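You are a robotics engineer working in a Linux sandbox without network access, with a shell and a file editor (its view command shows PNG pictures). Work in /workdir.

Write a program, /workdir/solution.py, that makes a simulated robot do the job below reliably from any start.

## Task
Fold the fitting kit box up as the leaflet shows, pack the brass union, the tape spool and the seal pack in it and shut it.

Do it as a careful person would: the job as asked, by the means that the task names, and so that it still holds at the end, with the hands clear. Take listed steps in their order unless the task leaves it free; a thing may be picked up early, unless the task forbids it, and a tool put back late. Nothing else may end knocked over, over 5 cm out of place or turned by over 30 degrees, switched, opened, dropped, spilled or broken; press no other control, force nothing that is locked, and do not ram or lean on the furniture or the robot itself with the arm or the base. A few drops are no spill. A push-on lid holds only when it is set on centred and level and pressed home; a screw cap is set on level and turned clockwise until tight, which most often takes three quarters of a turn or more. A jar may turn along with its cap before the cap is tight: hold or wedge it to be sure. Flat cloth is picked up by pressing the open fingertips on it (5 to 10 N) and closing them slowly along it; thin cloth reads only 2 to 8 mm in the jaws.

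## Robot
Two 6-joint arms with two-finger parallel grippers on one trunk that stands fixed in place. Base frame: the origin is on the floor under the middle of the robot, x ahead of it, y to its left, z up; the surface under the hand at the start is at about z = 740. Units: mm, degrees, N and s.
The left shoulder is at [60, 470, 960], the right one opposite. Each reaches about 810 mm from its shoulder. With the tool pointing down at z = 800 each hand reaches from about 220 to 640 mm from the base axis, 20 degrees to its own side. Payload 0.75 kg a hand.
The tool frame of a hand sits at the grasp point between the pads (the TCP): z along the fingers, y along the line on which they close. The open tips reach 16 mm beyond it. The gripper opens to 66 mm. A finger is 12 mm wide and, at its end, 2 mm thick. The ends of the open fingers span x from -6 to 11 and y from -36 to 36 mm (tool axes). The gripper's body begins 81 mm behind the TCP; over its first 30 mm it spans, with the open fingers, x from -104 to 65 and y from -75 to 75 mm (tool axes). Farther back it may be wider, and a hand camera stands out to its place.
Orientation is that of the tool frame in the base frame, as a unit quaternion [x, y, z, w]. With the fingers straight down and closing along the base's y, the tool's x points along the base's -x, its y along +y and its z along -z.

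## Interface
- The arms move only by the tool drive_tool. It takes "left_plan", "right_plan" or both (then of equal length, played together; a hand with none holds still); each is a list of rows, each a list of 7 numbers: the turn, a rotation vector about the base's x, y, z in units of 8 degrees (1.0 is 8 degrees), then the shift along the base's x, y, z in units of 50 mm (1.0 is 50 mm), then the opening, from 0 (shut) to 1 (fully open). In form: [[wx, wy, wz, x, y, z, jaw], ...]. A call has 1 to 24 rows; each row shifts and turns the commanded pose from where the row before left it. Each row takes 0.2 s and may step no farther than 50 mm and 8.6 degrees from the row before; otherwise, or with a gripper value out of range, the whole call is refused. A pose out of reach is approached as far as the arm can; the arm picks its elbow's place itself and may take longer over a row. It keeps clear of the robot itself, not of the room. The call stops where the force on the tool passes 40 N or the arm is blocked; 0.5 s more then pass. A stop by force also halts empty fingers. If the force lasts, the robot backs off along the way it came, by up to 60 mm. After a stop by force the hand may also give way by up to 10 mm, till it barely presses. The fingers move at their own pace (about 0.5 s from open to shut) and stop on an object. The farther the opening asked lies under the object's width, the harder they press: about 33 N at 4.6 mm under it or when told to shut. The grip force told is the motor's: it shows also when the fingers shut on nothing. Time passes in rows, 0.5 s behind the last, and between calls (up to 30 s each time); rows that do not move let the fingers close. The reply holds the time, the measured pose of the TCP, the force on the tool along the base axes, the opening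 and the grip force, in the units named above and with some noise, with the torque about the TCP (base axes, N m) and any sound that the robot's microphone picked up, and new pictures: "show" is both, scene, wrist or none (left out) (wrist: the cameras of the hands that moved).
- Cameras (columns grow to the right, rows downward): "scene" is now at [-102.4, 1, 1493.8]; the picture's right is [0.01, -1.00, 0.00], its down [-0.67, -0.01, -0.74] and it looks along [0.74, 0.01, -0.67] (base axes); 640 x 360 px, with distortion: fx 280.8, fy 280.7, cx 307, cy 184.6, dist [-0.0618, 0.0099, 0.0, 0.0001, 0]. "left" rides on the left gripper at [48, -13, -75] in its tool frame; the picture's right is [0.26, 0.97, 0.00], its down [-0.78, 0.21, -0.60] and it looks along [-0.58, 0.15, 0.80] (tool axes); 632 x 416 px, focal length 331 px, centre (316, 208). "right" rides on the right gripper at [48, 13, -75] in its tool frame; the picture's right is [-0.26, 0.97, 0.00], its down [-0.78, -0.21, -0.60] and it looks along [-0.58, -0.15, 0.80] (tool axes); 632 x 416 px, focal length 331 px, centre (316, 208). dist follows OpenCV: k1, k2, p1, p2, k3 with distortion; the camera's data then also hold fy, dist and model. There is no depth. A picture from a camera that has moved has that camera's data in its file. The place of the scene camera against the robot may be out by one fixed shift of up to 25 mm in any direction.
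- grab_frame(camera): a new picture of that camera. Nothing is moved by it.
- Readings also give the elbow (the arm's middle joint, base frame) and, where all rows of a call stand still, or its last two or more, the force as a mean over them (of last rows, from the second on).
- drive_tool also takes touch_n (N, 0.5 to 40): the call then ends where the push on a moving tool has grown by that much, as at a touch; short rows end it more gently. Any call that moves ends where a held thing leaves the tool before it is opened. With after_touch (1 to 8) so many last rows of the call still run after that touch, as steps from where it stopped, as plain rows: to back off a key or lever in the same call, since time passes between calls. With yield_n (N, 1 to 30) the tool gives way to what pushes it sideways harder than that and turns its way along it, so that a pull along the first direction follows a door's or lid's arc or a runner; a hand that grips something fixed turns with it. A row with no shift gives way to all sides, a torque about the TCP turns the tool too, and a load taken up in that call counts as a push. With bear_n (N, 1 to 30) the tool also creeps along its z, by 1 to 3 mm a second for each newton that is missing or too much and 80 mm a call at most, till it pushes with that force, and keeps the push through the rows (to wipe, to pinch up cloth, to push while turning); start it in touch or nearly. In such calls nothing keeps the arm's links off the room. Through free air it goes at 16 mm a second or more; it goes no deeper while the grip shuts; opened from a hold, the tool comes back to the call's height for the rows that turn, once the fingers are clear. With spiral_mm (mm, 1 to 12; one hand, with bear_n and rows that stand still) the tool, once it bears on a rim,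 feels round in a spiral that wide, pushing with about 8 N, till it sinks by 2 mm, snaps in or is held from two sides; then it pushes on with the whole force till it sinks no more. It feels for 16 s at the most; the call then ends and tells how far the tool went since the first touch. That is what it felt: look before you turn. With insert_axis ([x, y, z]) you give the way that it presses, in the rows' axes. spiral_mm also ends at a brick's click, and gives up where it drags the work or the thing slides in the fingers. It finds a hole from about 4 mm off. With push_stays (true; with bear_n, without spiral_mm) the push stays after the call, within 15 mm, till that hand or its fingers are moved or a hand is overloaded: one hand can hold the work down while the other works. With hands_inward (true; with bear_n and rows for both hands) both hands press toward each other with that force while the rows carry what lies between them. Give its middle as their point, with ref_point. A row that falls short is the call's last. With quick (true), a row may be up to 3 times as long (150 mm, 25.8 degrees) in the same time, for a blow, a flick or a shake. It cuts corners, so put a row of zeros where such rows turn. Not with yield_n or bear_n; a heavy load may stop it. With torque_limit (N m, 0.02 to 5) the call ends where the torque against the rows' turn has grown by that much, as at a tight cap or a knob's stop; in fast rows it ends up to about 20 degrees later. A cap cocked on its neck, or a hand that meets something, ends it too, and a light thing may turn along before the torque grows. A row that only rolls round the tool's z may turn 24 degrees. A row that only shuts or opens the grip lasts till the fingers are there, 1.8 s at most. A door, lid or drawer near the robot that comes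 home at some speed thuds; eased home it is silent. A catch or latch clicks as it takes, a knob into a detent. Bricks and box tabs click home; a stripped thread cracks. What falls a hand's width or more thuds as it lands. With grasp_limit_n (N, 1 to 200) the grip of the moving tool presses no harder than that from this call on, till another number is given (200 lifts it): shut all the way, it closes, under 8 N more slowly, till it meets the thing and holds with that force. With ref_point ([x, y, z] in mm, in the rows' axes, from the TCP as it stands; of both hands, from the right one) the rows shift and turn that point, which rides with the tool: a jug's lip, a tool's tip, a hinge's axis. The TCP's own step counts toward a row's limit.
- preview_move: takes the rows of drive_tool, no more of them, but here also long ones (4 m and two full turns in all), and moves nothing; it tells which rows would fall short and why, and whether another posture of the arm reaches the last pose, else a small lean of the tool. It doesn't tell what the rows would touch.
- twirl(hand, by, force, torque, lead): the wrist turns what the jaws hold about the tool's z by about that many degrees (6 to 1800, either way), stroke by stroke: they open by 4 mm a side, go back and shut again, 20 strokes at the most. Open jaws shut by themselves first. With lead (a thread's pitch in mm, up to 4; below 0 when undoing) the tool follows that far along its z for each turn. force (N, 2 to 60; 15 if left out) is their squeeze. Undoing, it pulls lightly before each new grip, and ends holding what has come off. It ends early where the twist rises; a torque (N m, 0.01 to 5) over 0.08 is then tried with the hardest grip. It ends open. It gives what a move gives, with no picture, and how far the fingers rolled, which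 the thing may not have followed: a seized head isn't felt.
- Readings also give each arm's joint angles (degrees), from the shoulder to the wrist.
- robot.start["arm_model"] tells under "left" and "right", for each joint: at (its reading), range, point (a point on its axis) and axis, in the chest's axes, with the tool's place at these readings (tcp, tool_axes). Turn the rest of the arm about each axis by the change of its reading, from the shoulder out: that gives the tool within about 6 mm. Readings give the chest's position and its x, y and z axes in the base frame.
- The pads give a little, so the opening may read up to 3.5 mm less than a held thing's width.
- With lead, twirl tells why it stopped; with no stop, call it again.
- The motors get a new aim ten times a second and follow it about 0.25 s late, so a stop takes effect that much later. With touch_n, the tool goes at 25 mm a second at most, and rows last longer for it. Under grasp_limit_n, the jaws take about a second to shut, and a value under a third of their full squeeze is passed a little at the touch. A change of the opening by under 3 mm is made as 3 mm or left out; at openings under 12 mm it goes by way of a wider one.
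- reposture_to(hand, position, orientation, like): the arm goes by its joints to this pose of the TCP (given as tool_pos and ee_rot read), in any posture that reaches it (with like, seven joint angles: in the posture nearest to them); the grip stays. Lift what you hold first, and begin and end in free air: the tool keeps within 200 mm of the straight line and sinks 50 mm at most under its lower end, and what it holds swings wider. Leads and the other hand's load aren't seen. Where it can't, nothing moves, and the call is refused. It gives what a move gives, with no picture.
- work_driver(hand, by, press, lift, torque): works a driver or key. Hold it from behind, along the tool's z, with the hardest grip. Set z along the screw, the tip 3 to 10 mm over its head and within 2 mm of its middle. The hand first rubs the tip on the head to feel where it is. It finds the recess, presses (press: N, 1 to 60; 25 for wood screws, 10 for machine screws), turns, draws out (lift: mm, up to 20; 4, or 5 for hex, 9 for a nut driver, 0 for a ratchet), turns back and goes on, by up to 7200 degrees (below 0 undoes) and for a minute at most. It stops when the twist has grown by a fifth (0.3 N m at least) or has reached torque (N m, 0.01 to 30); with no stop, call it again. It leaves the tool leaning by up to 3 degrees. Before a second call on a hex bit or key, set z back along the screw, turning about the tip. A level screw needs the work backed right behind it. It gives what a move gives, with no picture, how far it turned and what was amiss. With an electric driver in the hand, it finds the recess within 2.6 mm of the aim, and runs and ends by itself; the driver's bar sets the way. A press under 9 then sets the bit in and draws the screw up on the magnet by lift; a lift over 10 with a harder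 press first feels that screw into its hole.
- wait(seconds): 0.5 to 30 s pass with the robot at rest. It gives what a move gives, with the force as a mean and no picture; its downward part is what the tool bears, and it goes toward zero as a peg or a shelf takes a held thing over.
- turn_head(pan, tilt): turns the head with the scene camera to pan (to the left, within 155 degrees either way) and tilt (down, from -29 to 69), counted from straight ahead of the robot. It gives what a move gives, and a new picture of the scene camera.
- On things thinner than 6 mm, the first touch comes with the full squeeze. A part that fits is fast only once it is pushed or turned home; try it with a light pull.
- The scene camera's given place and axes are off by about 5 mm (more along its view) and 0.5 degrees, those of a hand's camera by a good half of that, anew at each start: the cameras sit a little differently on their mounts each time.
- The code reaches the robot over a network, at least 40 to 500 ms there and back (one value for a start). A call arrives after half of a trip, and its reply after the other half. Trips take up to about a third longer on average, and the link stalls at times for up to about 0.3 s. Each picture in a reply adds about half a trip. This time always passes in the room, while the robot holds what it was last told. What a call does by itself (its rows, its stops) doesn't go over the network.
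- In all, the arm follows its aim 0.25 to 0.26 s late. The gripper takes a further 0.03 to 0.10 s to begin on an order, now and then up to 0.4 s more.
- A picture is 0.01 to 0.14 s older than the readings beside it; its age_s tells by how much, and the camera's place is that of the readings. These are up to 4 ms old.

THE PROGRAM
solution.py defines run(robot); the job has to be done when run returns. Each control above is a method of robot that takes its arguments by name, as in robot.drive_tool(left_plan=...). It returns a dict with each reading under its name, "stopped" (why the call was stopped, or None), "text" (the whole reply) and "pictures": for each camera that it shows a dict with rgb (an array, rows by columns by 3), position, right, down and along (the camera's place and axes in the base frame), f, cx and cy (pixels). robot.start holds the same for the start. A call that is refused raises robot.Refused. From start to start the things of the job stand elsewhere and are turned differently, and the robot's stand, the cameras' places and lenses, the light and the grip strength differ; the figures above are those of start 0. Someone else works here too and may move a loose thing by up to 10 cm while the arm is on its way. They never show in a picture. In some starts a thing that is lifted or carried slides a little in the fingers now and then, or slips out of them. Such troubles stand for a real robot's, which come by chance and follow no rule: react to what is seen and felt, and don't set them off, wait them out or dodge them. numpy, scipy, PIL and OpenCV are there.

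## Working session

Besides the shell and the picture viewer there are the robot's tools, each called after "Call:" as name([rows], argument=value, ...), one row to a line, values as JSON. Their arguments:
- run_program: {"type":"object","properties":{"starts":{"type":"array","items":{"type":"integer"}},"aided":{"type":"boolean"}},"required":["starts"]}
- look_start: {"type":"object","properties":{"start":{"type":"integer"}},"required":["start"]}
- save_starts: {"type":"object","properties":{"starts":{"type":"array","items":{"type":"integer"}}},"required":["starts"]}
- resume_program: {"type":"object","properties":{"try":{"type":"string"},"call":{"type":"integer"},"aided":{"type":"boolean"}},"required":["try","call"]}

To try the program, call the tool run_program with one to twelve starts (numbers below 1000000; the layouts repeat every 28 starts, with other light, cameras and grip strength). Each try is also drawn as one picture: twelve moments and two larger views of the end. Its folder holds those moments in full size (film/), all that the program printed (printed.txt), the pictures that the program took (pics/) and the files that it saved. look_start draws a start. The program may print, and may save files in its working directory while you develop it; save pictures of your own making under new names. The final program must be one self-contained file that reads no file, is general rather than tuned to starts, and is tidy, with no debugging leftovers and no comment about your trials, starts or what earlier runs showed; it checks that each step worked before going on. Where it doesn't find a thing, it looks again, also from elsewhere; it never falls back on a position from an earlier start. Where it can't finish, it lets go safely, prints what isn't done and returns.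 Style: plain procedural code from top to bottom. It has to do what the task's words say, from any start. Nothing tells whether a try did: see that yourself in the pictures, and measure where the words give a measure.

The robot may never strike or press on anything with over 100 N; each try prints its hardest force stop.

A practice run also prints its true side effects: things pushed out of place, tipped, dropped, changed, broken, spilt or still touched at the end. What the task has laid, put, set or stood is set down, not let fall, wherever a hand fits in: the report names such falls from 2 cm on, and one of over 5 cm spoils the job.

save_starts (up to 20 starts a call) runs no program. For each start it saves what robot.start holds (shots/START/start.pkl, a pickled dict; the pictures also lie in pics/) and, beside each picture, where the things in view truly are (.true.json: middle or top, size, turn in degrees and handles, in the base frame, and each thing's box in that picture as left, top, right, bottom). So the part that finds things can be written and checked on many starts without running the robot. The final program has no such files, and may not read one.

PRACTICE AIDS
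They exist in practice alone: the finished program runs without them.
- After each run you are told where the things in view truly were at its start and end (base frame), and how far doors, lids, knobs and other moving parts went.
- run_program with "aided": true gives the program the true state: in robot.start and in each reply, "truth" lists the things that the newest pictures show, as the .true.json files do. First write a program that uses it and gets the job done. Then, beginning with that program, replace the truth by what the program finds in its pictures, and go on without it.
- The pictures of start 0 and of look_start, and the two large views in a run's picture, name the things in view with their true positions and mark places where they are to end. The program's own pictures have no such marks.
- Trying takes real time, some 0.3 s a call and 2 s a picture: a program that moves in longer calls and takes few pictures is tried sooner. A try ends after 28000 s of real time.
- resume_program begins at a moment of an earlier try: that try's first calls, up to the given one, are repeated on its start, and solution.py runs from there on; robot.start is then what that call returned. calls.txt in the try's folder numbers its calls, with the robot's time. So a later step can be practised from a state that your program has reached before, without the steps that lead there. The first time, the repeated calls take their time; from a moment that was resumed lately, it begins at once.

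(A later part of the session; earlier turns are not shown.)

```bash
cd /workdir && cat src/a_arm.py src/b_move.py
```

```text
"""Fold the fitting kit box, pack the three parts in it and shut it.

Lengths are in mm, angles in degrees, forces in N.  The box frame has its origin on the table
under the middle of the floor, y toward the lid and z up.  The left hand works at the front
wall and the right hand at the lid; if the blank lies the other way round, all readings and
commands are mirrored.
"""
import contextlib
import itertools
import re

import cv2
import numpy as np
from scipy.ndimage import map_coordinates
from scipy.spatial.transform import Rotation

X, Y, Z = np.eye(3)
TABLE = 740.0
SIDE = {'left': 1, 'right': -1}
OTHER = {'left': 'right', 'right': 'left'}

LINK = {}   # the robot, its last reply, the clicks heard, the head's pose and whether all is mirrored
ARM = {}    # for each hand: readings, present aim and rows not yet sent
FRAME = {}  # the frame on the table in which moves are given
EST = {}    # estimate of the box and of the errors of arms and cameras, with its covariance


# ---------------------------------------------------------------- geometry of the arms

UPPER_ARM, ELBOW_KINK, FOREARM, HAND = np.hypot(300, 60), np.degrees(np.arctan2(60, 300)), 300.0, 199.7
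JOINT_RANGE = np.array([[-173, 173], [-102, 68], [4, 176], [-173, 173], [-103, 124], [-173, 173]])
JOINT_FRICTION = np.array([.17, .68, .45, .12, .15, .28])  # lag behind the command, degrees
JOINT_SAG = np.array([0, .15, .16, .75, .3, 0])            # degrees for each N m of weight
JOINT_STIFFNESS = np.array([78, 220, 230, 52, 88, 20.0])   # N m for each radian


def cos_sin(angle):
    return np.cos(np.radians(angle)), np.sin(np.radians(angle))


def rx(angle):
    c, s = cos_sin(angle)
    return np.array([[1, 0, 0], [0, c, -s], [0, s, c]])


def ry(angle):
    c, s = cos_sin(angle)
    return np.array([[c, 0, s], [0, 1, 0], [-s, 0, c]])


def rz(angle):
    c, s = cos_sin(angle)
    return np.array([[c, -s, 0], [s, c, 0], [0, 0, 1]])


def turn_by(vector):
    return Rotation.from_rotvec(vector, degrees=True).as_matrix()


def turn_between(start, end):
    return Rotation.from_matrix(end @ start.T).as_rotvec(degrees=True)


def wrap(angle):
    return (angle + 180) % 360 - 180


def heading(vector):
    return np.degrees(np.arctan2(vector[1], vector[0]))


def tool(azimuth, tilt, roll):
    """Tool axes with the fingers tilted from straight down toward the azimuth."""
    return rz(azimuth) @ ry(-tilt) @ np.diag([-1.0, 1, -1]) @ rz(roll)


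def shoulder(hand):
    return np.array([60, 470 * SIDE[hand], 960.0])


def chain(hand, q):
    """Place and axes of the tool, and a point on each joint's axis with its direction."""
    s = SIDE[hand]
    base = rz(-s * q[0])
    upper = base @ ry(q[1])
    fore = upper @ ry(q[2])
    rolled = fore @ rz(-s * q[3])
    axes = rolled @ ry(q[4]) @ rz(-s * q[5])
    elbow = shoulder(hand) + upper @ [60, 0, 300]
    wrist = elbow + fore[:, 2] * FOREARM
    points = np.array([shoulder(hand)] * 2 + [elbow] * 2 + [wrist] * 2)
    directions = np.array([-s * Z, base[:, 1], base[:, 1], -s * fore[:, 2], rolled[:, 1], -s * axes[:, 2]])
    return wrist + axes[:, 2] * HAND, axes, points, directions


def tool_pose(hand, q):
    return chain(hand, q)[:2]


def joints_for(hand, place, axes, near=None):
    """Joint angles for a tool pose, or None where the arm is too short."""
    s = SIDE[hand]
    wrist = place - axes[:, 2] * HAND - shoulder(hand)
    span = np.linalg.norm(wrist)
    if not 20 < span < UPPER_ARM + FOREARM - .01:
        return None
    lift = np.degrees(np.arctan2(np.hypot(*wrist[:2]), wrist[2])
                      - np.arccos((UPPER_ARM ** 2 + span ** 2 - FOREARM ** 2) / (2 * UPPER_ARM * span))) - ELBOW_KINK
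    bend = 180 + ELBOW_KINK - np.degrees(np.arccos((UPPER_ARM ** 2 + FOREARM ** 2 - span ** 2) / (2 * UPPER_ARM * FOREARM)))
    rest = (rz(heading(wrist)) @ ry(lift + bend)).T @ axes
    twist, roll = -s * heading(rest[:, 2]), -s * heading([-rest[2, 0], rest[2, 1]])
    pitch = np.degrees(np.arccos(np.clip(rest[2, 2], -1, 1)))
    plain = np.array([-s * heading(wrist), lift, bend, twist, pitch, roll])
    flipped = np.r_[plain[:3], wrap(twist + 180), -pitch, wrap(roll + 180)]
    return plain if near is None else min(plain, flipped, key=lambda q: abs(q - near).sum())


def joint_torques(hand, q, point, force):
    """Torques in N m of a force at a point of the tool."""
    _, _, points, directions = chain(hand, q)
    return (np.cross(point - points, force) * directions).sum(1) / 1000


def unloaded(hand, q):
    """The joint command under which the arm's own weight leaves it at q."""
    _, axes, points, _ = chain(hand, q)
    weight = np.zeros(6)
    for kg, centre, joints in ((.8, .32 * points[1] + .68 * points[2], 2), (.75, .45 * points[2] + .55 * points[4], 3),
                               (.85, points[4] + axes @ [-8, 0, 85], 6)):
        weight[:joints] += joint_torques(hand, q, centre, -9.81 * kg * Z)[:joints]
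    return q - JOINT_SAG * weight


# ---------------------------------------------------------------- moving

PAD_END = (3.5, 0, 16)  # between the ends of the fingers, in tool axes; y counts for the full opening


def real_name(camera):
    return OTHER.get(camera, camera) if LINK['mirror'][1, 1] < 0 else camera


def read(reply):
    mirror = LINK['mirror']
    LINK['reply'] = reply
    LINK['clicks'] += ''.join(re.findall(r'heard:.*', reply.get('text', ''))).count('click')
    for hand in SIDE:
        name = real_name(hand)
        coarse = np.delete(reply[name + '_joint angles'], 2)
        axes = mirror @ Rotation.from_quat(reply[name + '_ee_rot']).as_matrix() @ mirror
        q = joints_for(hand, mirror @ reply[name + '_tool_pos'], axes, coarse)
        ARM[hand].update(read=coarse if q is None else q, width=reply[name + '_grip_width'])


def note_stop():
    """After a stop the robot's command is where the hands are."""
    for hand, arm in ARM.items():
        arm.update(sent=tool_pose(hand, unloaded(hand, arm['read'])), checks=0)


def check_command(hand):
    """At rest in free air, the hand's miss tells where the robot's command really is."""
    arm = ARM[hand]
    (place, axes), (aimed_place, aimed_axes) = tool_pose(hand, arm['read']), tool_pose(hand, arm['aim'])
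    share = max(1 / (arm['checks'] + 1.3), .25)
    arm.update(checks=arm['checks'] + 1, sent=(arm['sent'][0] + share * (place - aimed_place).clip(-12, 12),
                                               turn_by(share * turn_between(aimed_axes, axes).clip(-4, 4)) @ arm['sent'][1]))


def forget_aims():
    for arm in ARM.values():
        arm.update(aim=arm['read'], jaw=min(arm['width'] / 66, 1), force=np.zeros(3), slack=np.zeros(6), rows=[])


def connect(robot, reply, mirrored):
    LINK.update(robot=robot, clicks=0, mirror=np.diag([1.0, -1 if mirrored else 1, 1]))
    for hand in SIDE:
        ARM[hand] = dict(grip=1.0, tip=np.array(PAD_END, float))
    read(reply)
    note_stop()
    forget_aims()
    work_at(0, 0, 0)


def work_at(x, y, yaw):
    FRAME.update(origin=np.array([x, y, TABLE]), axes=rz(yaw))


def true_pose(hand, q, state):
    """Where the tool is at these readings, given the errors of the arm's joints and stand."""
    place, axes = tool_pose(hand, q + state[JOINTS[hand]])
    shift, lean = state[STAND[hand]][:3], turn_by(state[STAND[hand]][3:])
    return shoulder(hand) + shift + lean @ (place - shoulder(hand)), lean @ axes


def tip_pose(hand, which='read'):
    """Place of the hand's working tip and its tool axes in the frame, as read or as aimed."""
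    arm = ARM[hand]
    place, axes = true_pose(hand, arm[which], EST['state'])
    place = place + axes @ (arm['tip'] * [1, arm['jaw'], 1])
    return FRAME['axes'].T @ (place - FRAME['origin']), FRAME['axes'].T @ axes


def tip_at(hand, which='read'):
    return tip_pose(hand, which)[0]


def solve(hand, place, axes, tip=PAD_END, near=None, spare=0):
    """Joint readings that put the tip at a pose in the frame, or None.  The roll may fall short by spare degrees."""
    state = EST['state']
    shift, lean = state[STAND[hand]][:3], turn_by(state[STAND[hand]][3:])
    place = FRAME['origin'] + FRAME['axes'] @ (place - axes @ tip) - shift - shoulder(hand)
    q = joints_for(hand, shoulder(hand) + lean.T @ place, lean.T @ FRAME['axes'] @ axes, near)
    if q is None:
        return None
    q = q - state[JOINTS[hand]]
    if near is not None:
        q[5] = near[5] + wrap(q[5] - near[5])
    within = q.clip(*JOINT_RANGE.T)
    return within if (abs(q - within) <= [0, 0, 0, 0, 0, spare]).all() else None


def from_base(x, y, height):
    return FRAME['axes'].T @ ([x, y, TABLE + height] - FRAME['origin'])


def reach_for(hand, place, axes, jaw, near=None):
    """As solve, but a pose that is just out of reach is approached as far as the arm can."""
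    inward = (from_base(*shoulder(hand)) - place) * [1, 1, 0]
    for short in range(13):
        q = solve(hand, place + short * inward / np.linalg.norm(inward), axes, ARM[hand]['tip'] * [1, jaw, 1], near, 9)
        if q is not None and (near is None or abs(q - near).max() < 60):
            return q
    raise RuntimeError(f'the {real_name(hand)} hand cannot reach its work')


def add_row(hand, q, jaw, force, grip=None):
    """Queue the command under which the soft arm comes to q and pushes with the force."""
    arm = ARM[hand]
    arm['slack'] = np.clip(arm['slack'] + 4 * (q - arm['aim']), -JOINT_FRICTION, JOINT_FRICTION)
    place, axes = tool_pose(hand, q)
    load = joint_torques(hand, q, place + axes @ (arm['tip'] * [1, jaw, 1]), force)
    arm.update(aim=q, jaw=jaw, force=force)
    arm['rows'].append((*tool_pose(hand, unloaded(hand, q) + arm['slack'] + np.degrees(load / JOINT_STIFFNESS)),
                        jaw if grip is None else grip))


def line(hand, place=None, axes=None, jaw=None, force=None, tip=None, mm=30, deg=6, rows=1, grip=None):
    """Queue a straight move of the tip, at most mm and deg a row; what is left out stays."""
    arm = ARM[hand]
    if tip is not None:
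        arm['tip'] = np.array(tip, float)
    (place0, axes0), jaw0, force0 = tip_pose(hand, 'aim'), arm['jaw'], arm['force']
    shift = np.zeros(3) if place is None else place - place0
    turn = np.zeros(3) if axes is None else turn_between(axes0, axes)
    jaw = jaw0 if jaw is None else jaw
    force = force0 if force is None else FRAME['axes'] @ force
    count = int(np.ceil(max(np.linalg.norm(shift) / mm, np.linalg.norm(turn) / deg, rows)))
    for t in np.arange(1, count + 1) / count:
        opening = jaw0 + (jaw - jaw0) * t
        q = reach_for(hand, place0 + shift * t, turn_by(turn * t) @ axes0, opening, arm['aim'])
        add_row(hand, q, opening, force0 + (force - force0) * t, grip)
    arm['free'] = False


def swing(hand, place, axes, jaw, tip=PAD_END):
    """Queue a move through free air, joint by joint."""
    arm = ARM[hand]
    arm['tip'] = np.array(tip, float)
    start, end = arm['aim'], reach_for(hand, np.array(place, float), axes, jaw)
    poses = [tool_pose(hand, q) for q in np.linspace(start, end, 11)]
    count = 1 + int(max(max(np.linalg.norm(b[0] - a[0]) / 4, np.linalg.norm(turn_between(a[1], b[1])) / .8)
                        for a, b in zip(poses, poses[1:])))
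    for q in np.linspace(start, end, count + 1)[1:]:
        add_row(hand, q, jaw, np.zeros(3))
    arm['free'] = True


def next_plans(aims, first):
    """The plans of one call from the first aim on, and the number of the aim behind each row."""
    mirror = LINK['mirror']
    plans, numbers = {hand: [] for hand in aims}, []
    for number in range(first, max(map(len, aims.values()))):
        steps = {hand: (turn_between(ARM[hand]['sent'][1], aim[number][1]), aim[number][0] - ARM[hand]['sent'][0])
                 for hand, aim in aims.items()}
        parts = 1 + int(max(max(np.linalg.norm(turn) / 8.5, np.linalg.norm(shift) / 49.5) for turn, shift in steps.values()))
        if numbers and len(numbers) + parts > 24:
            break
        for hand, (turn, shift) in steps.items():
            row = np.r_[mirror[1, 1] * mirror @ turn / 8 / parts, mirror @ shift / 50 / parts, aims[hand][number][2]]
            plans[hand] += [row.tolist()] * parts
            ARM[hand].update(sent=aims[hand][number][:2], grip=aims[hand][number][2])
        numbers += [number] * parts
    return {real_name(hand) + '_plan': plan for hand, plan in plans.items()}, numbers


def go(settle=0, **options):
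    """Play the queued rows of both hands together, and then some rows that stand still."""
    count = max(len(arm['rows']) for arm in ARM.values()) + settle
    moving = [hand for hand in SIDE if ARM[hand]['rows']]
    aims = {}
    for hand, arm in ARM.items():
        rows = arm['rows'] or [(*arm['sent'], arm['grip'])]
        aims[hand], arm['rows'] = rows + rows[-1:] * (count - len(rows)), []
    done = 0
    while done < count:
        plans, numbers = next_plans({hand: aims[hand] for hand in moving}, done)
        read(LINK['robot'].drive_tool(**plans, **options))
        done, stop = numbers[-1] + 1, LINK['reply']['stopped']
        if stop:
            note_stop()
            if 'left the tool' not in stop:
                raise RuntimeError(stop)
            # Card that slips on in the jaws ends the call and lets both hands go slack: take up the rows again.
            row = re.search(r'row (\d+)', stop)
            done = min(numbers[min(int(row[1]), len(numbers)) - 1] + 1 if row else done, count - 1)
            moving = list(SIDE)
    for hand in moving:
        if ARM[hand].pop('free', False):
            check_command(hand)


def wait(seconds):
    read(LINK['robot'].wait(seconds=seconds))


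def rise(hand, height):
    """Queue an end to all pushing and a move up to the height, toward the shoulder as far as the reach asks."""
    line(hand, force=0 * Z, rows=2)
    place, axes = tip_pose(hand, 'aim')
    place[2] = max(place[2], height)
    inward = (from_base(*shoulder(hand)) - place) * [1, 1, 0]
    tip = ARM[hand]['tip'] * [1, ARM[hand]['jaw'], 1]
    share = next((t for t in np.arange(0, .3, .01) if solve(hand, place + t * inward, axes, tip, spare=9) is not None), 0)
    line(hand, place + share * inward, mm=25)


def withdraw(*hands, height=120):
    """Lift hands off their work and take them to its sides."""
    for hand in hands:
        rise(hand, height)
    go()
    for hand in hands:
        (place, axes), goal = tip_pose(hand, 'aim'), from_base(370, 280 * SIDE[hand], max(height, 160))
        foot = from_base(*shoulder(hand))
        swing(hand, goal, rz(heading(goal - foot) - heading(place - foot)) @ axes, 1)
    go()


def park(*hands):
    """Take hands out of the scene camera's view."""
    for hand in hands:
        rise(hand, 160)
        swing(hand, from_base(300, 500 * SIDE[hand], 260), FRAME['axes'].T @ tool(0, 0, 0), 1)
    go()


def lowest_tip(axes, toward=0 * Z):
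    """The lowest corner of the shut fingertips, or of the open finger that lies toward a direction."""
    return 8.5 if axes[2, 0] < 0 else -1.5, 33 * np.sign(axes[:, 1] @ toward), 16
```

```bash
cd /workdir && cat src/e_parts.py src/h_run.py
```

```text
# ---------------------------------------------------------------- handling the parts

HOME = np.array([385.0, 5, 184])  # where both hands reach all of the box


def on_box(place):
    """A place's x and y in the box frame."""
    return (place[..., :2] - EST['state'][:2]) @ rz(EST['state'][2])[:2, :2]


def in_tray(place):
    return angle('front') > 45 and (abs(on_box(place)) < 80).all()


def hand_for(place):
    return 'left' if place[1] > 0 or in_tray(place) else 'right'


def lean_for(hand, place):
    """The direction away from the shoulder, and how far the tool has to lean that way to reach the table there."""
    way = place[:2] - shoulder(hand)[:2]
    return heading(way), np.degrees(np.arcsin(np.clip((np.linalg.norm(way) - 572) / (HAND + 16), 0, .85)))


def grasp_pose(name, found):
    """Place, tool axes and opening for a part.  In the tray the jaws close along the nearest wall."""
    outward, lean = lean_for(hand_for(found), found)
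    inside = in_tray(found)
    if name == 'seal pack':
        yaw = found[2]
    else:
        yaw = EST['state'][2] + 90 * abs(on_box(found)).argmax() if inside else outward
    axes = tool(outward, lean, (outward - yaw + 90) % 180 - 90)
    beyond = 8 * np.tan(np.radians(lean)) * rz(outward) @ X
    return np.r_[found[:2], 5 + 3 * inside + 25 * abs(axes[2, 1])] + beyond, axes, min((PARTS[name][2] + 12) / 66, 1) if inside else 1


def holds(hand):
    return ARM[hand]['grip'] == 0 and ARM[hand]['width'] > 12


def pick(name, found):
    """Look at the part from close by, grip it and lift it a little.  Returns the grip's height over the part's foot."""
    hand = hand_for(found)
    work_at(0, 0, 0)
    for _ in range(3):
        place, axes, _ = grasp_pose(name, found)
        swing(hand, place - 70 * axes[:, 2], axes, 1)
        go(3)
        before, found = found, find_below(hand, name, found)
        if hand_for(found) != hand:
            raise RuntimeError(f'the {name} has moved')
        if np.linalg.norm((found - before)[:2]) < 15:
            break
    place, axes, jaw = grasp_pose(name, found)
    line(hand, place - (55 if in_tray(found) else 35) * axes[:, 2], axes, jaw, mm=15)
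    go(2)
    if np.linalg.norm((find_below(hand, name, found) - found)[:2]) > 12:
        raise RuntimeError(f'the {name} has moved')
    lag = (tip_at(hand, 'aim') - tip_at(hand)) * [1, 1, .5]
    line(hand, place + lag, mm=10)
    go(1)
    line(hand, jaw=0, rows=5)
    go(2, grasp_limit_n=20)
    height, seen = tip_at(hand)[2] - 3 * in_tray(found), seen_in_hand(hand, name)
    rise(hand, place[2] + 18)
    go(1)
    if not holds(hand) or np.minimum(seen, seen_in_hand(hand, name)).sum() < .7 * seen.sum():
        raise RuntimeError(f'the {name} is not firmly in the hand')
    return height


def put_down(hand, place):
    """Lower the part till it stands, and let go of it unless something else is under it.  Returns whether it did."""
    line(hand, place + 12 * Z, mm=14)
    line(hand, place, force=-3 * Z, mm=4)
    go(2)
    if not holds(hand):
        raise RuntimeError('the part has slipped out of the hand')
    down = tip_at(hand)[2] < place[2] + 10
    if down:
        line(hand, jaw=min((ARM[hand]['width'] + 10) / 66, 1), force=0 * Z)
        go(3, grasp_limit_n=200)
    rise(hand, place[2] + 72)
    return down


def let_go():
    """Stop pushing, set down and release what the hands hold, and take them away as they came."""
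    forget_aims()
    for hand, arm in ARM.items():
        line(hand, rows=2, grip=arm['grip'])
    go(1)
    for hand, arm in ARM.items():
        while holds(hand) and tip_at(hand)[2] < tip_at(hand, 'aim')[2] + 5:
            line(hand, tip_at(hand, 'aim') - 8 * Z, grip=0)
            go()
        if arm['width'] > 1:
            line(hand, jaw=min((arm['width'] + 14) / 66, 1))
            go(2, grasp_limit_n=200)
    for hand in SIDE:
        place, axes = tip_pose(hand, 'aim')
        if place[2] < 200:
            line(hand, place - 60 * axes[:, 2], mm=15)
        rise(hand, 230 if hand == 'right' and angle('back') > 15 else 120)
    go()
    park(*SIDE)


def first_pose():
    """Where the blank lies for its near side wall: far enough out that there is table in front of that wall."""
    return np.r_[np.clip(EST['state'][0], HOME[0], 455), HOME[1:]]


def room_to_work():
    """For each point of the grid, its distance from where the blank and the hands will pass."""
    taken = (abs(GRID[..., 0] - HOME[0]) < 50) & (abs(GRID[..., 1] + 20) < 370)
    for pose in np.r_[np.linspace(EST['state'][POSE], first_pose(), 8), [HOME]]:
        local = (GRID[..., :2] - pose[:2]) @ rz(pose[2])[:2, :2]
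        taken |= (abs(local - [0, 69]) < [133, 260]).all(2)
    return GRID_MM * cv2.distanceTransform(np.uint8(~taken), cv2.DIST_L2, 5)


def move_aside(name):
    """Move the part if it is in the way or hard to reach.  Returns whether it could be left where it was."""
    found, room = find_part(name), room_to_work()
    hand, distance = hand_for(found), np.linalg.norm(GRID[..., :2] - found[:2], axis=2)
    if room.flat[distance.argmin()] > PARTS[name][1] + 12 and lean_for(hand, found)[1] < 5:
        return True
    free = (room > 65) & (GRID[..., 0] > 350) & (GRID[..., 0] < 540) & (abs(GRID[..., 1] - 390 * SIDE[hand]) < 130)
    for other in other_parts(name):
        free &= np.linalg.norm(GRID[..., :2] - other, axis=2) > 100
    goal = GRID.reshape(-1, 3)[np.where(free, distance, np.inf).argmin()] - TABLE * Z
    height = pick(name, found)
    rise(hand, height + 35)
    for step in (0, 70, -70):
        line(hand, np.r_[goal[0] + step, goal[1], tip_at(hand, 'aim')[2]], mm=20)
        if put_down(hand, goal + [step, 0, height]):
            break
    park(hand)
    return False


# ---------------------------------------------------------------- the job

def until_done(step, *arguments, hinges=(), tries=4):
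    """Repeat a step till it says that it has worked.  After a mishap, let go and see what shape the box is in."""
    trouble = 'it did not come out right'
    for _ in range(tries):
        try:
            if step(*arguments):
                return
        except RuntimeError as error:
            trouble = str(error)
            let_go()
            look('scene', moved=15, hinges=hinges)
    raise RuntimeError(trouble)


def get_ready(robot):
    reply = robot.start
    for mirrored in (False, True):
        start_estimate()
        connect(robot, reply, mirrored)
        note_mounts(robot.start)
        park(*SIDE)
        find_blank()
        reply = LINK['reply']
        if abs(EST['state'][2] - 180) <= 90:
            break
    for hand in SIDE:
        calibrate(hand)
    look('scene')


def clear_the_way():
    for name in PARTS:
        until_done(move_aside, name, tries=6)
    look('scene')


def fold_sides():
    for m, pose in ((1, first_pose()), (-1, HOME.copy())):
        until_done(fold_side, ('side', m), pose, hinges=[('side', m)])


def fold_ears():
    for e in (-1, 1):
        for m in (1, -1):
            until_done(fold_ear, ('ear', m, e), hinges=[('ear', m, e)])


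def fold_front_wall():
    LINK['clicks'] = 0
    until_done(fold_front, hinges=FRONT_WALLS, tries=6)


def fold_lid():
    until_done(raise_back, hinges=['back'])
    for m in (1, -1):
        until_done(fold_wing, ('wing', m), hinges=['back', ('wing', m)])
        until_done(crease_wing, ('wing', m), hinges=['back'])
    until_done(fold_flap, hinges=['back', 'flap'])
    release_tray()


def pack_parts():
    slots = {}
    for name in [*PARTS, *PARTS]:
        until_done(pack, name, slots, tries=7)


def shut_box():
    until_done(shut_lid, hinges=['back', 'lid'], tries=3)


def run(robot):
    stages = [('clearing room for the blank', clear_the_way), ('folding the sides up', fold_sides),
              ('folding the ears in', fold_ears), ('folding and locking the front wall', fold_front_wall),
              ('folding the back wall, the wings and the flap', fold_lid), ('packing the parts', pack_parts),
              ('shutting the lid', shut_box)]
    try:
        get_ready(robot)
        while stages:
            stages[0][1]()
            stages.pop(0)
        print('The box is folded, packed and shut.')
    except (RuntimeError, robot.Refused) as error:
        print(f'Stopped, because {error}.  Not done: {"; ".join(what for what, _ in stages)}.')
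        with contextlib.suppress(RuntimeError, robot.Refused):
            let_go()
```

```bash
cd /workdir && cat src/f_fold.py
```

```text
# ---------------------------------------------------------------- folding

PRESS = 14  # with which one hand holds the box down


def hover(poses):
    """Bring hands to poses over the box (place, axes, jaw), and look at it again, also with the open hands' cameras."""
    for hand, pose in poses.items():
        swing(hand, *pose)
    go(1)
    if look('scene', *[hand for hand, pose in poses.items() if pose[2] == 1]) > 15:
        raise RuntimeError('the box has moved')


def press_on(hand, place, force=PRESS):
    """From above, set the shut fingertips on the card and press."""
    line(hand, np.add(place, 10 * Z), tip=lowest_tip(tip_pose(hand, 'aim')[1]), mm=25)
    line(hand, np.array(place), force=-2 * Z, mm=3)
    line(hand, force=-force * Z, rows=3)


def push(hand, place, force, **how):
    """One hand pushes while the other, which holds the box down, braces it."""
    line(hand, None if place is None else np.array(place, float), force=force, **how)
    rows = len(ARM[hand]['rows']) - len(ARM[OTHER[hand]]['rows'])
    line(OTHER[hand], force=force * [-.6, -.6, 0] - PRESS * Z, rows=max(rows, 1))


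def is_at(goal, mm=10, degrees=4):
    miss = EST['state'][POSE] - goal
    return np.linalg.norm(miss[:2]) < mm and abs(miss[2]) < degrees


def drag_blank(goal):
    """Slide the blank to a pose with a hand pressed on each of its ends, pulling as hard as its friction asks."""
    if is_at(goal):
        return
    spots = {'left': np.array([0, -115 if angle('front') < 5 else -25, 3.0]), 'right': np.array([0, 215, 3.0])}
    leaning, pull = {}, {hand: 6 for hand in SIDE}
    for hand in SIDE:
        outward, lean = lean_for(hand, FRAME['origin'] + FRAME['axes'] @ spots[hand])
        leaning[hand] = tool(outward, lean + 8, 0)
    hover({hand: (spots[hand] + 90 * Z, FRAME['axes'].T @ leaning[hand], 0) for hand in SIDE})
    for hand in SIDE:
        press_on(hand, spots[hand], 9)
    go()
    for _ in range(9):
        start, spots = EST['state'][POSE].copy(), {hand: tip_at(hand) * [1, 1, 0] + 3 * Z for hand in SIDE}
        steps = max(abs(goal - start) / [10, 10, 2.5])
        stage, way = start + (goal - start) * min(6 / steps, 1), {}
        for pose in np.linspace(start, stage, int(min(steps, 6)) + 3)[1:]:
            work_at(*pose)
            for hand in SIDE:
                shift = (spots[hand] - tip_at(hand, 'aim')) * [1, 1, 0]
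                way[hand] = shift / (np.linalg.norm(shift) + .2)
                line(hand, spots[hand], FRAME['axes'].T @ leaning[hand], force=pull[hand] * way[hand] - 9 * Z, mm=99, deg=99)
        for hand in SIDE:
            line(hand, rows=2)
            line(hand, force=-9 * Z, rows=2)
        go()
        for hand in SIDE:
            pull[hand] = np.clip(pull[hand] + .2 * (spots[hand] - tip_at(hand)) @ way[hand], 3, 11)
        EST['state'][POSE] = stage
        look('scene', moved=15)
        for hand in SIDE:
            line(hand, tip_at(hand) * [1, 1, 0] + 3 * Z)
        if is_at(goal, 6, 2):
            break
    withdraw(*SIDE)
    look('scene')
    if not is_at(goal, 15, 6):
        raise RuntimeError('the blank does not slide into place')


def lift_edge(hinge, out, length, force, top):
    """Press the left hand's outer finger against the edge of a flat panel and bend the panel up a little by friction.

    Returns whether there is table in front of that edge.
    """
    edge = hinge + out * length
    line('left', edge + 7 * out + 10 * Z, tip=lowest_tip(tip_pose('left', 'aim')[1], out), mm=20)
    line('left', edge + 6 * out, force=-4 * Z, mm=3)
    go(2)
    level = tip_at('left')[2]
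    if level < -4:
        return False
    hinge, edge = hinge + level * Z, edge + level * Z
    push('left', edge - out, -5 * out - 2 * Z, mm=4)
    push('left', None, -force * out - Z, rows=3)
    for bend in range(4, top + 30, 4):
        c, s = cos_sin(bend)
        push('left', hinge + length * (c * out + s * Z), -force * out + min(bend, 12) / 4 * Z, mm=20)
        if bend >= top:
            go()
            if tip_at('left')[2] - level > length * cos_sin(top - 2)[1]:
                break
    push('left', tip_at('left') + out * (10 + length * (1 - c)), 0 * Z, rows=2)
    go()
    return True


def fold_side(name, pose):
    """Stand up a side wall with the blank at the pose.  Card springs back, so it is bent far over and held there."""
    m = name[1]
    out, holder = m * X, np.array([-50 * m, 35, 3])
    drag_blank(pose)
    hover({'left': ((107 * m, -20, 80), ry(5 * m) @ tool(90, 20 - 5 * m, 180), 1),
           'right': (holder + 90 * Z, tool(-90, 27, 180), 0)})
    press_on('right', holder)
    go()
    if angle(name) < 10:
        if not lift_edge(np.array([81.5 * m, -20, 0]), out, 51, 14, 28):
            pose[0] += 25
            raise RuntimeError('the blank lies too near the edge of the table')
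        expect(name, 12, 8)
        look('left', 'scene')
    line('left', np.array([140 * m, -20, 8]), tip=lowest_tip(tip_pose('left', 'aim')[1], out), mm=10)
    line('left', np.array([139 * m, -20, 1]), mm=4)
    push('left', (131 * m, -20, 1), -5 * out, mm=4)
    for bend, force in ((20, 10), (32, 10), (45, 8), (60, 6), (75, 5), (90, 4.5)):
        c, s = cos_sin(bend)
        push('left', (m * (83 + 51 * c), -20, 51 * s - np.interp(bend, [20, 90], [8, 13])), -force * out, mm=6)
    for bend, force in ((105, 4.5), (120, 4.5), (135, 4.5), (150, 12 - m)):
        c, s = cos_sin(bend)
        push('left', (m * (81.5 + 38 * c + 1.5 * s), -20, 1.5 + 38 * s - 1.5 * c), force * (c * Z - s * out), mm=6, rows=3)
    go()
    wait(8)
    push('left', (112 * m, -20, 45), 0 * Z, mm=10)
    line('left', np.array([100 * m, -50, 100]))
    withdraw(*SIDE)
    expect(name, 90)
    for e in (-1, 1):
        expect(('ear', m, e), -24, 10)
    look('scene', moved=8, hinges=[name])
    return angle(name) > 62


def fold_ear(name):
    """Grip an ear of a side wall from above and turn it in."""
    _, m, e = name
    hand = 'left' if e < 0 else 'right'
    hinge, holder = np.array([81.5 * m, 78.1 * e, 0]), np.array([0, -110 * e, 3])

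    def grip(bend, roll):
        return hinge + rz(m * e * bend) @ [0, 39 * e, 31], rz(m * e * bend) @ tool(90 * e, 0, roll)

    def in_range(first, roll):
        joints = [solve(hand, *grip(bend, roll)) for bend in np.linspace(first, 154, 9)]
        return all(q is not None and abs(q[5]) < 169 for q in joints) and abs(np.diff(joints, axis=0)).max() < 90

    drag_blank(HOME)
    ways = [(first, roll) for first in range(-25, 30, 5) for roll in (0, 180) if in_range(first, roll)]
    first, roll = ways[0] if ways else (0, 0)
    first = max(first, angle(name) - 5)
    place, axes = grip(first, roll)
    hover({hand: (place + 65 * Z, axes, 1), OTHER[hand]: (holder + 110 * Z, tool(90 * e, 20, 180), 0)})
    press_on(OTHER[hand], holder)
    line(hand, place, mm=12)
    go()
    line(hand, jaw=0, rows=3)
    go(1)
    if ARM[hand]['width'] > 1:
        for bend in np.linspace(first, 154, 22)[1:]:
            line(hand, *grip(bend, roll), deg=8.5)
        go()
        wait(9)
        for bend in np.linspace(154, 90, 8)[1:]:
            line(hand, *grip(bend, roll), force=-2 * m * X - Z, deg=10)
        line(hand, rows=2)
        expect(name, 90)
    line(hand, jaw=.35, force=0 * Z, rows=3)
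    withdraw(*SIDE)
    look('scene', moved=8, hinges=[name])
    return angle(name) > 75


def across(tilt):
    """Tool axes of the left hand with its jaws across the front wall."""
    return tool(90, tilt, -90)


FRONT_WALLS = ('front', 'top', 'inner')
INNER_FINGER, OUTER_FINGER = (3.5, 33 * np.sign(across(0)[1, 1]), 16), (3.5, -33 * np.sign(across(0)[1, 1]), 16)


def raise_front():
    """Stand up the front wall and bend its top over."""
    for force in (11, 12, 14):
        if angle('front') < 6:
            lift_edge(np.array([0, -81.5, 0]), -Y, 106.9, force, 44)
            rise('left', 125)
            go(1)
            expect('front', 10, 6)
            expect('top', 4)
            look('left', 'scene')
    line('left', np.array([0, -215, 60]), across(35), jaw=0, tip=INNER_FINGER)
    line('left', np.array([0, -195, 10]), across(50))
    line('left', np.array([0, -170, 10]), mm=15)
    for bend in range(20, 91, 10):
        c, s = cos_sin(bend)
        push('left', (0, -83 - 82 * c, 1.5 + 82 * s), 2.5 * (s * Y + c * Z), mm=20)
    push('left', None, 2.5 * Y, jaw=.85, rows=7)
    for bend in range(10, 91, 10):
        (c, s), arm = cos_sin(bend), np.interp(bend, [0, 40], [33, 40])
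        push('left', (0, -81.5 + arm * s - 1.5 * c, 52.5 + arm * c + 1.5 * s), 6 * (c * Y - s * Z),
             axes=across(50 - bend / 9), mm=8)
    go()
    wait(3)
    push('left', (0, -58, 78), 0 * Z, mm=8)
    go()


def roll_inner_wall():
    """With one finger behind the front wall, the other one turns the inner wall down into the box."""
    for bend in range(0, 91, 10):
        (c, s), tilt = cos_sin(bend), np.interp(bend, [0, 30, 60, 90], [40, 25, 12, 0])
        y = -74.7 + 33 * c + 1.5 * s
        push('left', (0, y - 1, 52.5 - 33 * s + 1.5 * c), -5 * c * Z, axes=across(tilt),
             jaw=(y + 83) / cos_sin(tilt)[0] / 66, mm=6)
        if bend in (0, 30, 60, 90):
            go(1)


def pinch_inner_wall():
    """Pinch both walls low down and rock them, so that the tabs ride over the floor.  Returns whether they lie together."""
    line('left', tip=OUTER_FINGER)
    for _ in range(4):
        push('left', (0, -84, 14), 0 * Z, jaw=min(ARM['left']['width'] + 8, 34) / 66, axes=across(0), rows=3)
        go(1)
        push('left', None, 0 * Z, jaw=max(ARM['left']['width'] - 8, 8) / 66, grip=0, rows=3)
        go(1)
        if ARM['left']['width'] < 10.5:
            break
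        rock = .8 * np.degrees(np.arctan((ARM['left']['width'] - 8) / 38))
        push('left', (0, -83, 14), 0 * Z, axes=across(rock), deg=2, grip=0)
        go(1)
    together = 5 < ARM['left']['width'] < 10.5
    push('left', (0, -90, 14), 0 * Z, jaw=.4, axes=across(0), rows=5)
    go(1)
    return together


def lock_tabs():
    """Slide down the lightly pinched walls, then press on their top, till both tabs have clicked."""
    rise('right', 120)
    line('left', np.array([0, -79, 20]), tip=PAD_END, rows=3)
    line('left', jaw=0, rows=5)
    go(2, grasp_limit_n=14)
    for force in (10, 15, 20, 25, 25, 25):
        line('left', np.array([0, -79, min(tip_at('left')[2] + 3, 18)]), force=-force * Z, rows=2)
        go(1)
        if LINK['clicks'] > 1 or tip_at('left')[2] < 7:
            break
    line('left', np.array([0, -80, tip_at('left')[2] + 2]), force=0 * Z, rows=2)
    line('left', rows=2)
    line('left', jaw=.6, rows=3)
    swing('right', (0, 200, 150), tip_pose('right', 'aim')[1], 0)
    go(1, grasp_limit_n=200)
    rise('left', 85)
    go(1)
    for name in FRONT_WALLS:
        expect(name, 90, 1)
    look('scene', moved=8)
    swing('left', (0, -77, 80), tool(90, 0, 180), 0)
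    for x in (0, 45, -45):
        line('left', np.array([x, -77, 70]), force=0 * Z, rows=3)
        line('left', np.array([x, -77, 55]), mm=5)
        line('left', force=-20 * Z, rows=5)
        go(2)
        if LINK['clicks'] > 1:
            break
        rise('left', 70)


def fold_front():
    holder = np.array([0, 38, 3])
    drag_blank(HOME)
    hover({'left': ((0, -165, 125), across(10), 1),
           'right': (holder + 110 * Z, tool(-90, 27, 180), 0)})
    press_on('right', holder)
    go()
    raise_front()
    roll_inner_wall()
    if pinch_inner_wall():
        lock_tabs()
    withdraw(*SIDE)
    for name in FRONT_WALLS:
        expect(name, 90, 1)
    look('scene', moved=8, hinges=() if LINK['clicks'] else FRONT_WALLS)
    return LINK['clicks'] > 0


def lid_axes(bend):
    """Along and across a panel that is bent up by this much about an axis along x."""
    c, s = cos_sin(bend)
    return np.array([0, c, s]), np.array([0, -s, c])


def axes_from(z, x):
    return np.array([x, np.cross(z, x), z]).T


BACK_HINGE = np.array([0, 81.5, 1.5])


def tip_tray(pitch, **how):
    """The left hand, which grips the front wall, tips the box about its front edge."""
    line('left', [0, -83, min(pitch, 4)] + rx(pitch) @ [0, 5, 12], rx(pitch) @ across(0), **how)


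def hold_tray():
    """Grip the front wall with the left hand, slide the box to where both hands reach it and press it on the table."""
    if not 5 < ARM['left']['width'] < 11:
        hover({'left': ((0, -78, 85), across(0), 1)})
        line('left', jaw=.45)
        tip_tray(0, mm=15)
        line('left', jaw=0, rows=3)
        go(1)
        if not 5 < ARM['left']['width'] < 11:
            raise RuntimeError('the hand has missed the front wall')
    if not is_at(HOME, 8, 2.5):
        place, axes = tip_pose('left')
        line('left', force=0 * Z, rows=2)
        work_at(*HOME)
        line('left', place + 2 * Z, axes, mm=8, deg=2)
        go(2)
        EST['state'][POSE] = HOME
        look('scene', moved=8)
        line('left', *tip_pose('left'))
    line('left', force=-PRESS * Z, rows=2)
    go()


def release_tray():
    line('left', force=0 * Z, rows=2)
    line('left', rows=2)
    line('left', jaw=.45, rows=3)
    withdraw(*SIDE, height=230)
    park(*SIDE)


def raise_back():
    """Tip the box so that the right hand gets under the lid, then set it down and push the lid upright."""
    def under(pitch, bend):
        along, inward = lid_axes(bend)
        return -83 * Y + rx(pitch) @ (BACK_HINGE + 150 * along - 2 * inward + 83 * Y)

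    hold_tray()
    swing('right', (0, 330, 260), tool(-90, 60, 90), 0)
    line('right', np.array([0, 370, 170]), tool(-90, 80, 90))
    go()
    for pitch in range(5, 41, 5):
        tip_tray(pitch, force=0 * Z)
    go()
    line('right', under(40, -9))
    go()
    for pitch in range(35, -1, -5):
        tip_tray(pitch)
        line('right', under(pitch, np.interp(pitch, [0, 40], [65, -9])), mm=99)
    line('left', force=-PRESS * Z, rows=2)
    go()
    for bend in (73, 80, 86, 90):
        line('right', under(0, bend), force=1.5 * lid_axes(bend)[1])
    go()
    wait(8)
    for bend in (75, 60, 45, 30):
        line('right', under(0, bend), force=0 * Z)
    line('right', under(0, 30) + [0, 130, 30])
    line('right', np.array([0, 360, 200]), tool(-90, 55, 90), jaw=1)
    go()
    expect('back', 38)
    expect('lid', 6, 4)
    look('scene', moved=5, hinges=['back'])
    return angle('back') > 30


def lid_slope():
    """The angle under which the middle of the lid is seen from the back wall's hinge."""
    return angle('back') + .7 * angle('lid')


def fold_wing(name):
    """Grip a wing from the lid's end and bend it over."""
    m, (c, s) = name[1], cos_sin(15)

    def grip(bend, slope, depth=166):
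        along, inward = lid_axes(slope)
        out = m * X * cos_sin(bend)[0] + inward * cos_sin(bend)[1]
        return BACK_HINGE + 77 * m * X + depth * along + 32 * out, axes_from(-c * along - s * out, c * out - s * along)

    hold_tray()
    first, raised = (0, 60) if m > 0 else (20, 50)
    hover({'right': (grip(0, lid_slope() + 2, 275)[0], grip(first, lid_slope() + 2)[1], 1)})
    slope = lid_slope() + 2
    line('right', grip(angle(name), slope)[0], mm=25)
    line('right', jaw=0, rows=3)
    go(1)
    gripped = ARM['right']['width'] > 1
    if gripped:
        for bend in np.linspace(max(first, angle(name)), 135, 18)[1:]:
            line('right', *grip(bend, np.interp(bend, [0, 60], [slope, raised])), deg=8.5)
        go()
        wait(8)
        for t in np.linspace(0, 1, 7)[1:]:
            line('right', *grip(135 - 54 * t, raised + (slope - raised) * t), deg=10)
        expect(name, 78, 6)
    line('right', jaw=.4, rows=3)
    line('right', tip_at('right', 'aim') + 110 * lid_axes(slope)[0], mm=25)
    go()
    expect('lid', 0, 2)
    look('scene', hinges=[name])
    return gripped and angle(name) > 55


def crease_wing(name):
    """Pinch wing and lid together from both sides of their crease, so that the wing stays turned in."""
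    m, (c, s) = name[1], cos_sin(15)

    def pinch(bend, slope, depth=163, back=0):
        (along, inward), (half_c, half_s) = lid_axes(slope), cos_sin(bend / 2)
        middle = half_c * inward - half_s * m * X
        return (BACK_HINGE + 77 * m * X + depth * along + middle * (31 * half_s - 1.5 * half_c - back),
                axes_from(s * middle - c * along, -c * middle - s * along), (62 * half_c + 3 * half_s) / 66)

    hold_tray()
    hover({'right': (*pinch(78, lid_slope(), 270, 8)[:2], 1)})
    slope = lid_slope()
    line('right', *pinch(78, slope, 163, 8)[:2], tip=(-1.5, 0, 16), mm=25)
    line('right', *pinch(78, slope), rows=2)
    line('right', *pinch(83, 62), mm=15)
    for bend in np.linspace(83, 165, 10)[1:]:
        line('right', *pinch(bend, 62), rows=2)
    go(1)
    pinched = ARM['right']['width'] > 4
    wait(8)
    for bend in np.linspace(165, 85, 6)[1:]:
        line('right', *pinch(bend, 62))
    line('right', *pinch(85, slope, 163, 8)[:2], jaw=1)
    line('right', pinch(85, slope, 270, 8)[0], mm=25)
    go()
    expect(name, 94)
    return pinched


def fold_flap():
    def grip(bend, slope, reach=22):
        out = lid_axes(slope + bend)[0]
        return BACK_HINGE + 204 * lid_axes(slope)[0] + reach * out, axes_from(-out, X)

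    hold_tray()
    hover({'right': (*grip(angle('flap'), lid_slope(), 75), 1)})
    slope, first = lid_slope(), angle('flap')
    line('right', *grip(first, slope), mm=25)
    line('right', jaw=0, rows=3)
    go(1)
    gripped, last = ARM['right']['width'] > 1, first
    if gripped:
        for bend in np.linspace(first, 108, 16)[1:]:
            line('right', *grip(bend, slope), deg=8.5)
        go()
        wait(9)
        for last in np.linspace(108, 65, 7)[1:]:
            line('right', *grip(last, slope), deg=8.5)
        expect('flap', 62, 6)
    line('right', jaw=.4, rows=3)
    line('right', *grip(last, slope, 75), mm=25)
    go()
    return gripped
```

```bash
cd /workdir && cut -c1-200 runs/065_start17/log.txt | head -100
```

```text
== get_ready(<<run_path>.Spy object at 0x7fb954031550>,) call 0
#1 4s park:355 l[299 499 259] e[-1 -1 -1] g66 r[300 -500 259] e[0 0 -1] g66 brass[516 366 752 0] tape [434 344 749 0] seal [463 -337 751 0]
#3 fit scene 0.51 at 394 -35 339 err [ -61.6 -134.1 177. ]
#4 10s park:355 l[299 500 259] e[-1 0 -1] g66 r[298 -501 259] e[-2 -1 -1] g66 brass[516 -366 752 0] tape [434 -344 749 0] seal [463 337 751 0]
#6 fit scene 0.90 at 451 -94 18 err [-5.2 4.9 -0. ]
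#7 16s calibrate:787 l[342 203 153] e[-3 0 0] g66
fingers 1.00
#8 fit left 0.93 at 453 -104 18 err [-2.7 -5.8 -0.1]
#9 21s calibrate:787 l[325 44 156] e[0 1 0] g66
#10 fit left 0.62 at 453 -104 18 err [-3.2 -5.3 -0.2]
#12 28s calibrate:787 l[477 243 117] e[-1 0 -0] g66
#13 fit left 0.81 at 452 -104 18 err [-3.6 -5.5 -0.4]
#15 38s calibrate:787 l[472 107 180] e[0 1 -0] g66
#16 fit left 0.77 at 452 -104 18 err [-3.5 -5.5 -0.3]
#17 43s park:355 l[300 499 262] e[0 -1 2] g66
#18 46s calibrate:787 r[346 -259 153] e[1 -1 1] g66
fingers 1.00
#19 fit right 1.00 at 452 -103 18 err [-3.7 -4.9 -0.3]
#20 51s calibrate:787 r[325 -98 156] e[0 -1 0] g66
#21 fit right 0.99 at 451 -103 18 err [-4.3 -4.8 -0.4]
#22 55s calibrate:787 r[472 -159 181] e[0 1 1] g66
#23 fit right 0.65 at 451 -104 18 err [-4.8 -5. -0.5]
#24 60s park:355 r[300 -499 262] e[0 1 2] g66
#25 fit scene 0.89 at 451 -104 18 err [-4.8 -4.8 -0.4]
-> None
== move_aside('brass union',) call 25
match scene brass union 0.81 [508 -369 0] err -8 -3
-> True
== move_aside('tape spool',) call 26
match scene tape spool 0.66 [427 -348 0] err -7 -4
match scene brass union 0.81 [508 -369 0] err -8 -3
match scene seal pack 0.85 [460 330 216] err -3 -7
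#29 66s pick:843 r[428 -347 75] e[1 1 -0] g66
match right tape spool 0.78 [427 -348 0] err -7 -4
#31 68s pick:851 r[425 -348 39] e[-2 0 -1] g66
match right tape spool 0.78 [427 -348 0] err -7 -4
#33 70s pick:856 r[426 -349 4] e[-2 -1 -2] g66
#34 72s pick:858 r[426 -348 4] e[-2 0 -2] g51
#36 74s pick:861 r[429 -348 23] e[1 0 0] g51 tape [437 -344 768 0]
#38 78s put_down:871 r[442 -450 4] e[-3 0 -0] g51 tape [450 -446 749 0]
#39 80s put_down:877 r[441 -450 2] e[-4 0 -2] g61
#40 84s park:355 r[299 -500 260] e[-1 0 -0] g66
-> False
== move_aside('tape spool',) call 40
match scene tape spool 0.64 [442 -450 0] err -8 -4
-> True
== move_aside('seal pack',) call 41
match scene seal pack 0.85 [460 330 216] err -3 -7
match scene brass union 0.82 [508 -369 0] err -8 -3
match scene tape spool 0.64 [442 -450 0] err -8 -4
#44 89s pick:843 l[460 330 75] e[0 0 0] g66
match left seal pack 0.85 [462 333 213] err -1 -4
#46 94s pick:851 l[461 333 39] e[-1 0 -1] g66
match left seal pack 0.84 [462 333 213] err -1 -4
#48 98s pick:856 l[462 333 5] e[-1 0 -1] g66
#49 102s pick:858 l[461 333 3] e[-2 1 -2] g41
#51 103s pick:861 l[460 334 22] e[-2 1 -1] g41 seal [461 339 769 0]
#53 107s put_down:871 l[494 330 3] e[-5 0 -0] g41 seal [495 335 751 0]
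#54 108s put_down:877 l[493 330 1] e[-6 0 -2] g51
#55 113s park:355 l[301 500 261] e[1 0 1] g66
-> False
== move_aside('seal pack',) call 55
match scene seal pack 0.87 [493 330 216] err -2 -5
-> True
#57 fit scene 0.89 at 451 -104 18 err [-4.7 -4.8 -0.4]
== fold_side(('side', 1), array([451.2, 5. , 184. ])) call 57
== drag_blank(array([451.2, 5. , 184. ]),) call 57
EXC drag_blank RuntimeError('the right hand cannot reach its work')
EXC fold_side RuntimeError('the right hand cannot reach its work')
#58 116s let_go:887 l[38 621 261] e[-1 0 -1] g66 r[-267 -332 260] e[0 0 -0] g66 box[6 3 0]
#59 117s let_go:894 l[38 621 261] e[-1 0 -1] g66 box[6 3 0]
#60 119s let_go:894 r[-268 -332 260] e[0 0 -0] g66 box[6 3 0]
#61 120s let_go:900 l[38 621 261] e[-1 0 -0] g66 r[-268 -332 260] e[0 0 -0] g66 box[6 3 0]
#62 121s park:355 l[37 621 258] e[-1 0 -2] g66 r[-264 -333 258] e[-1 -1 -2] g66 box[6 3 0]
#63 fit scene 0.89 at 451 -104 18 err [-4.7 -4.8 -0.4]
== fold_side(('side', 1), array([451.2, 5. , 184. ])) call 63
== drag_blank(array([451.2, 5. , 184. ]),) call 63
EXC drag_blank RuntimeError('the right hand cannot reach its work')
EXC fold_side RuntimeError('the right hand cannot reach its work')
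#64 123s let_go:887 l[37 621 257] e[0 0 -0] g66 r[-264 -333 258] e[1 0 0] g66 box[6 3 0]
#65 124s let_go:894 l[37 621 258] e[0 0 -0] g66 box[6 3 0]
#66 126s let_go:894 r[-264 -333 258] e[1 0 0] g66 box[6 3 0]
#67 127s let_go:900 l[37 621 258] e[0 0 -0] g66 r[-264 -333 258] e[1 0 0] g66 box[6 3 0]
#68 128s park:355 l[38 622 261] e[0 1 1] g66 r[-265 -333 261] e[-1 0 1] g66 box[6 3 0]
#69 fit scene 0.89 at 451 -104 18 err [-4.7 -4.8 -0.4]
== fold_side(('side', 1), array([451.2, 5. , 184. ])) call 69
== drag_blank(array([451.2, 5. , 184. ]),) call 69
EXC drag_blank RuntimeError('the right hand cannot reach its work')
EXC fold_side RuntimeError('the right hand cannot reach its work')
#70 130s let_go:887 l[38 622 262] e[0 0 0] g66 r[-265 -333 261] e[0 0 0] g66 box[6 3 0]
#71 131s let_go:894 l[38 622 262] e[0 0 0] g66 box[6 3 0]
#72 132s let_go:894 r[-265 -333 261] e[0 0 0] g66 box[6 3 0]
#73 134s let_go:900 l[38 622 262] e[0 0 0] g66 r[-265 -333 261] e[0 0 0] g66 box[6 3 0]
#74 135s park:355 l[38 622 259] e[-1 1 -1] g66 r[-263 -332 259] e[1 0 -1] g66 box[6 3 0]
#75 fit scene 0.89 at 451 -104 18 err [-4.7 -4.8 -0.4]
== fold_side(('side', 1), array([451.2, 5. , 184. ])) call 75
== drag_blank(array([451.2, 5. , 184. ]),) call 75
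EXC drag_blank RuntimeError('the right hand cannot reach its work')
EXC fold_side RuntimeError('the right hand cannot reach its work')
#76 137s let_go:887 l[38 621 259] e[0 0 0] g66 r[-263 -332 258] e[0 0 -0] g66 box[6 3 0]
```

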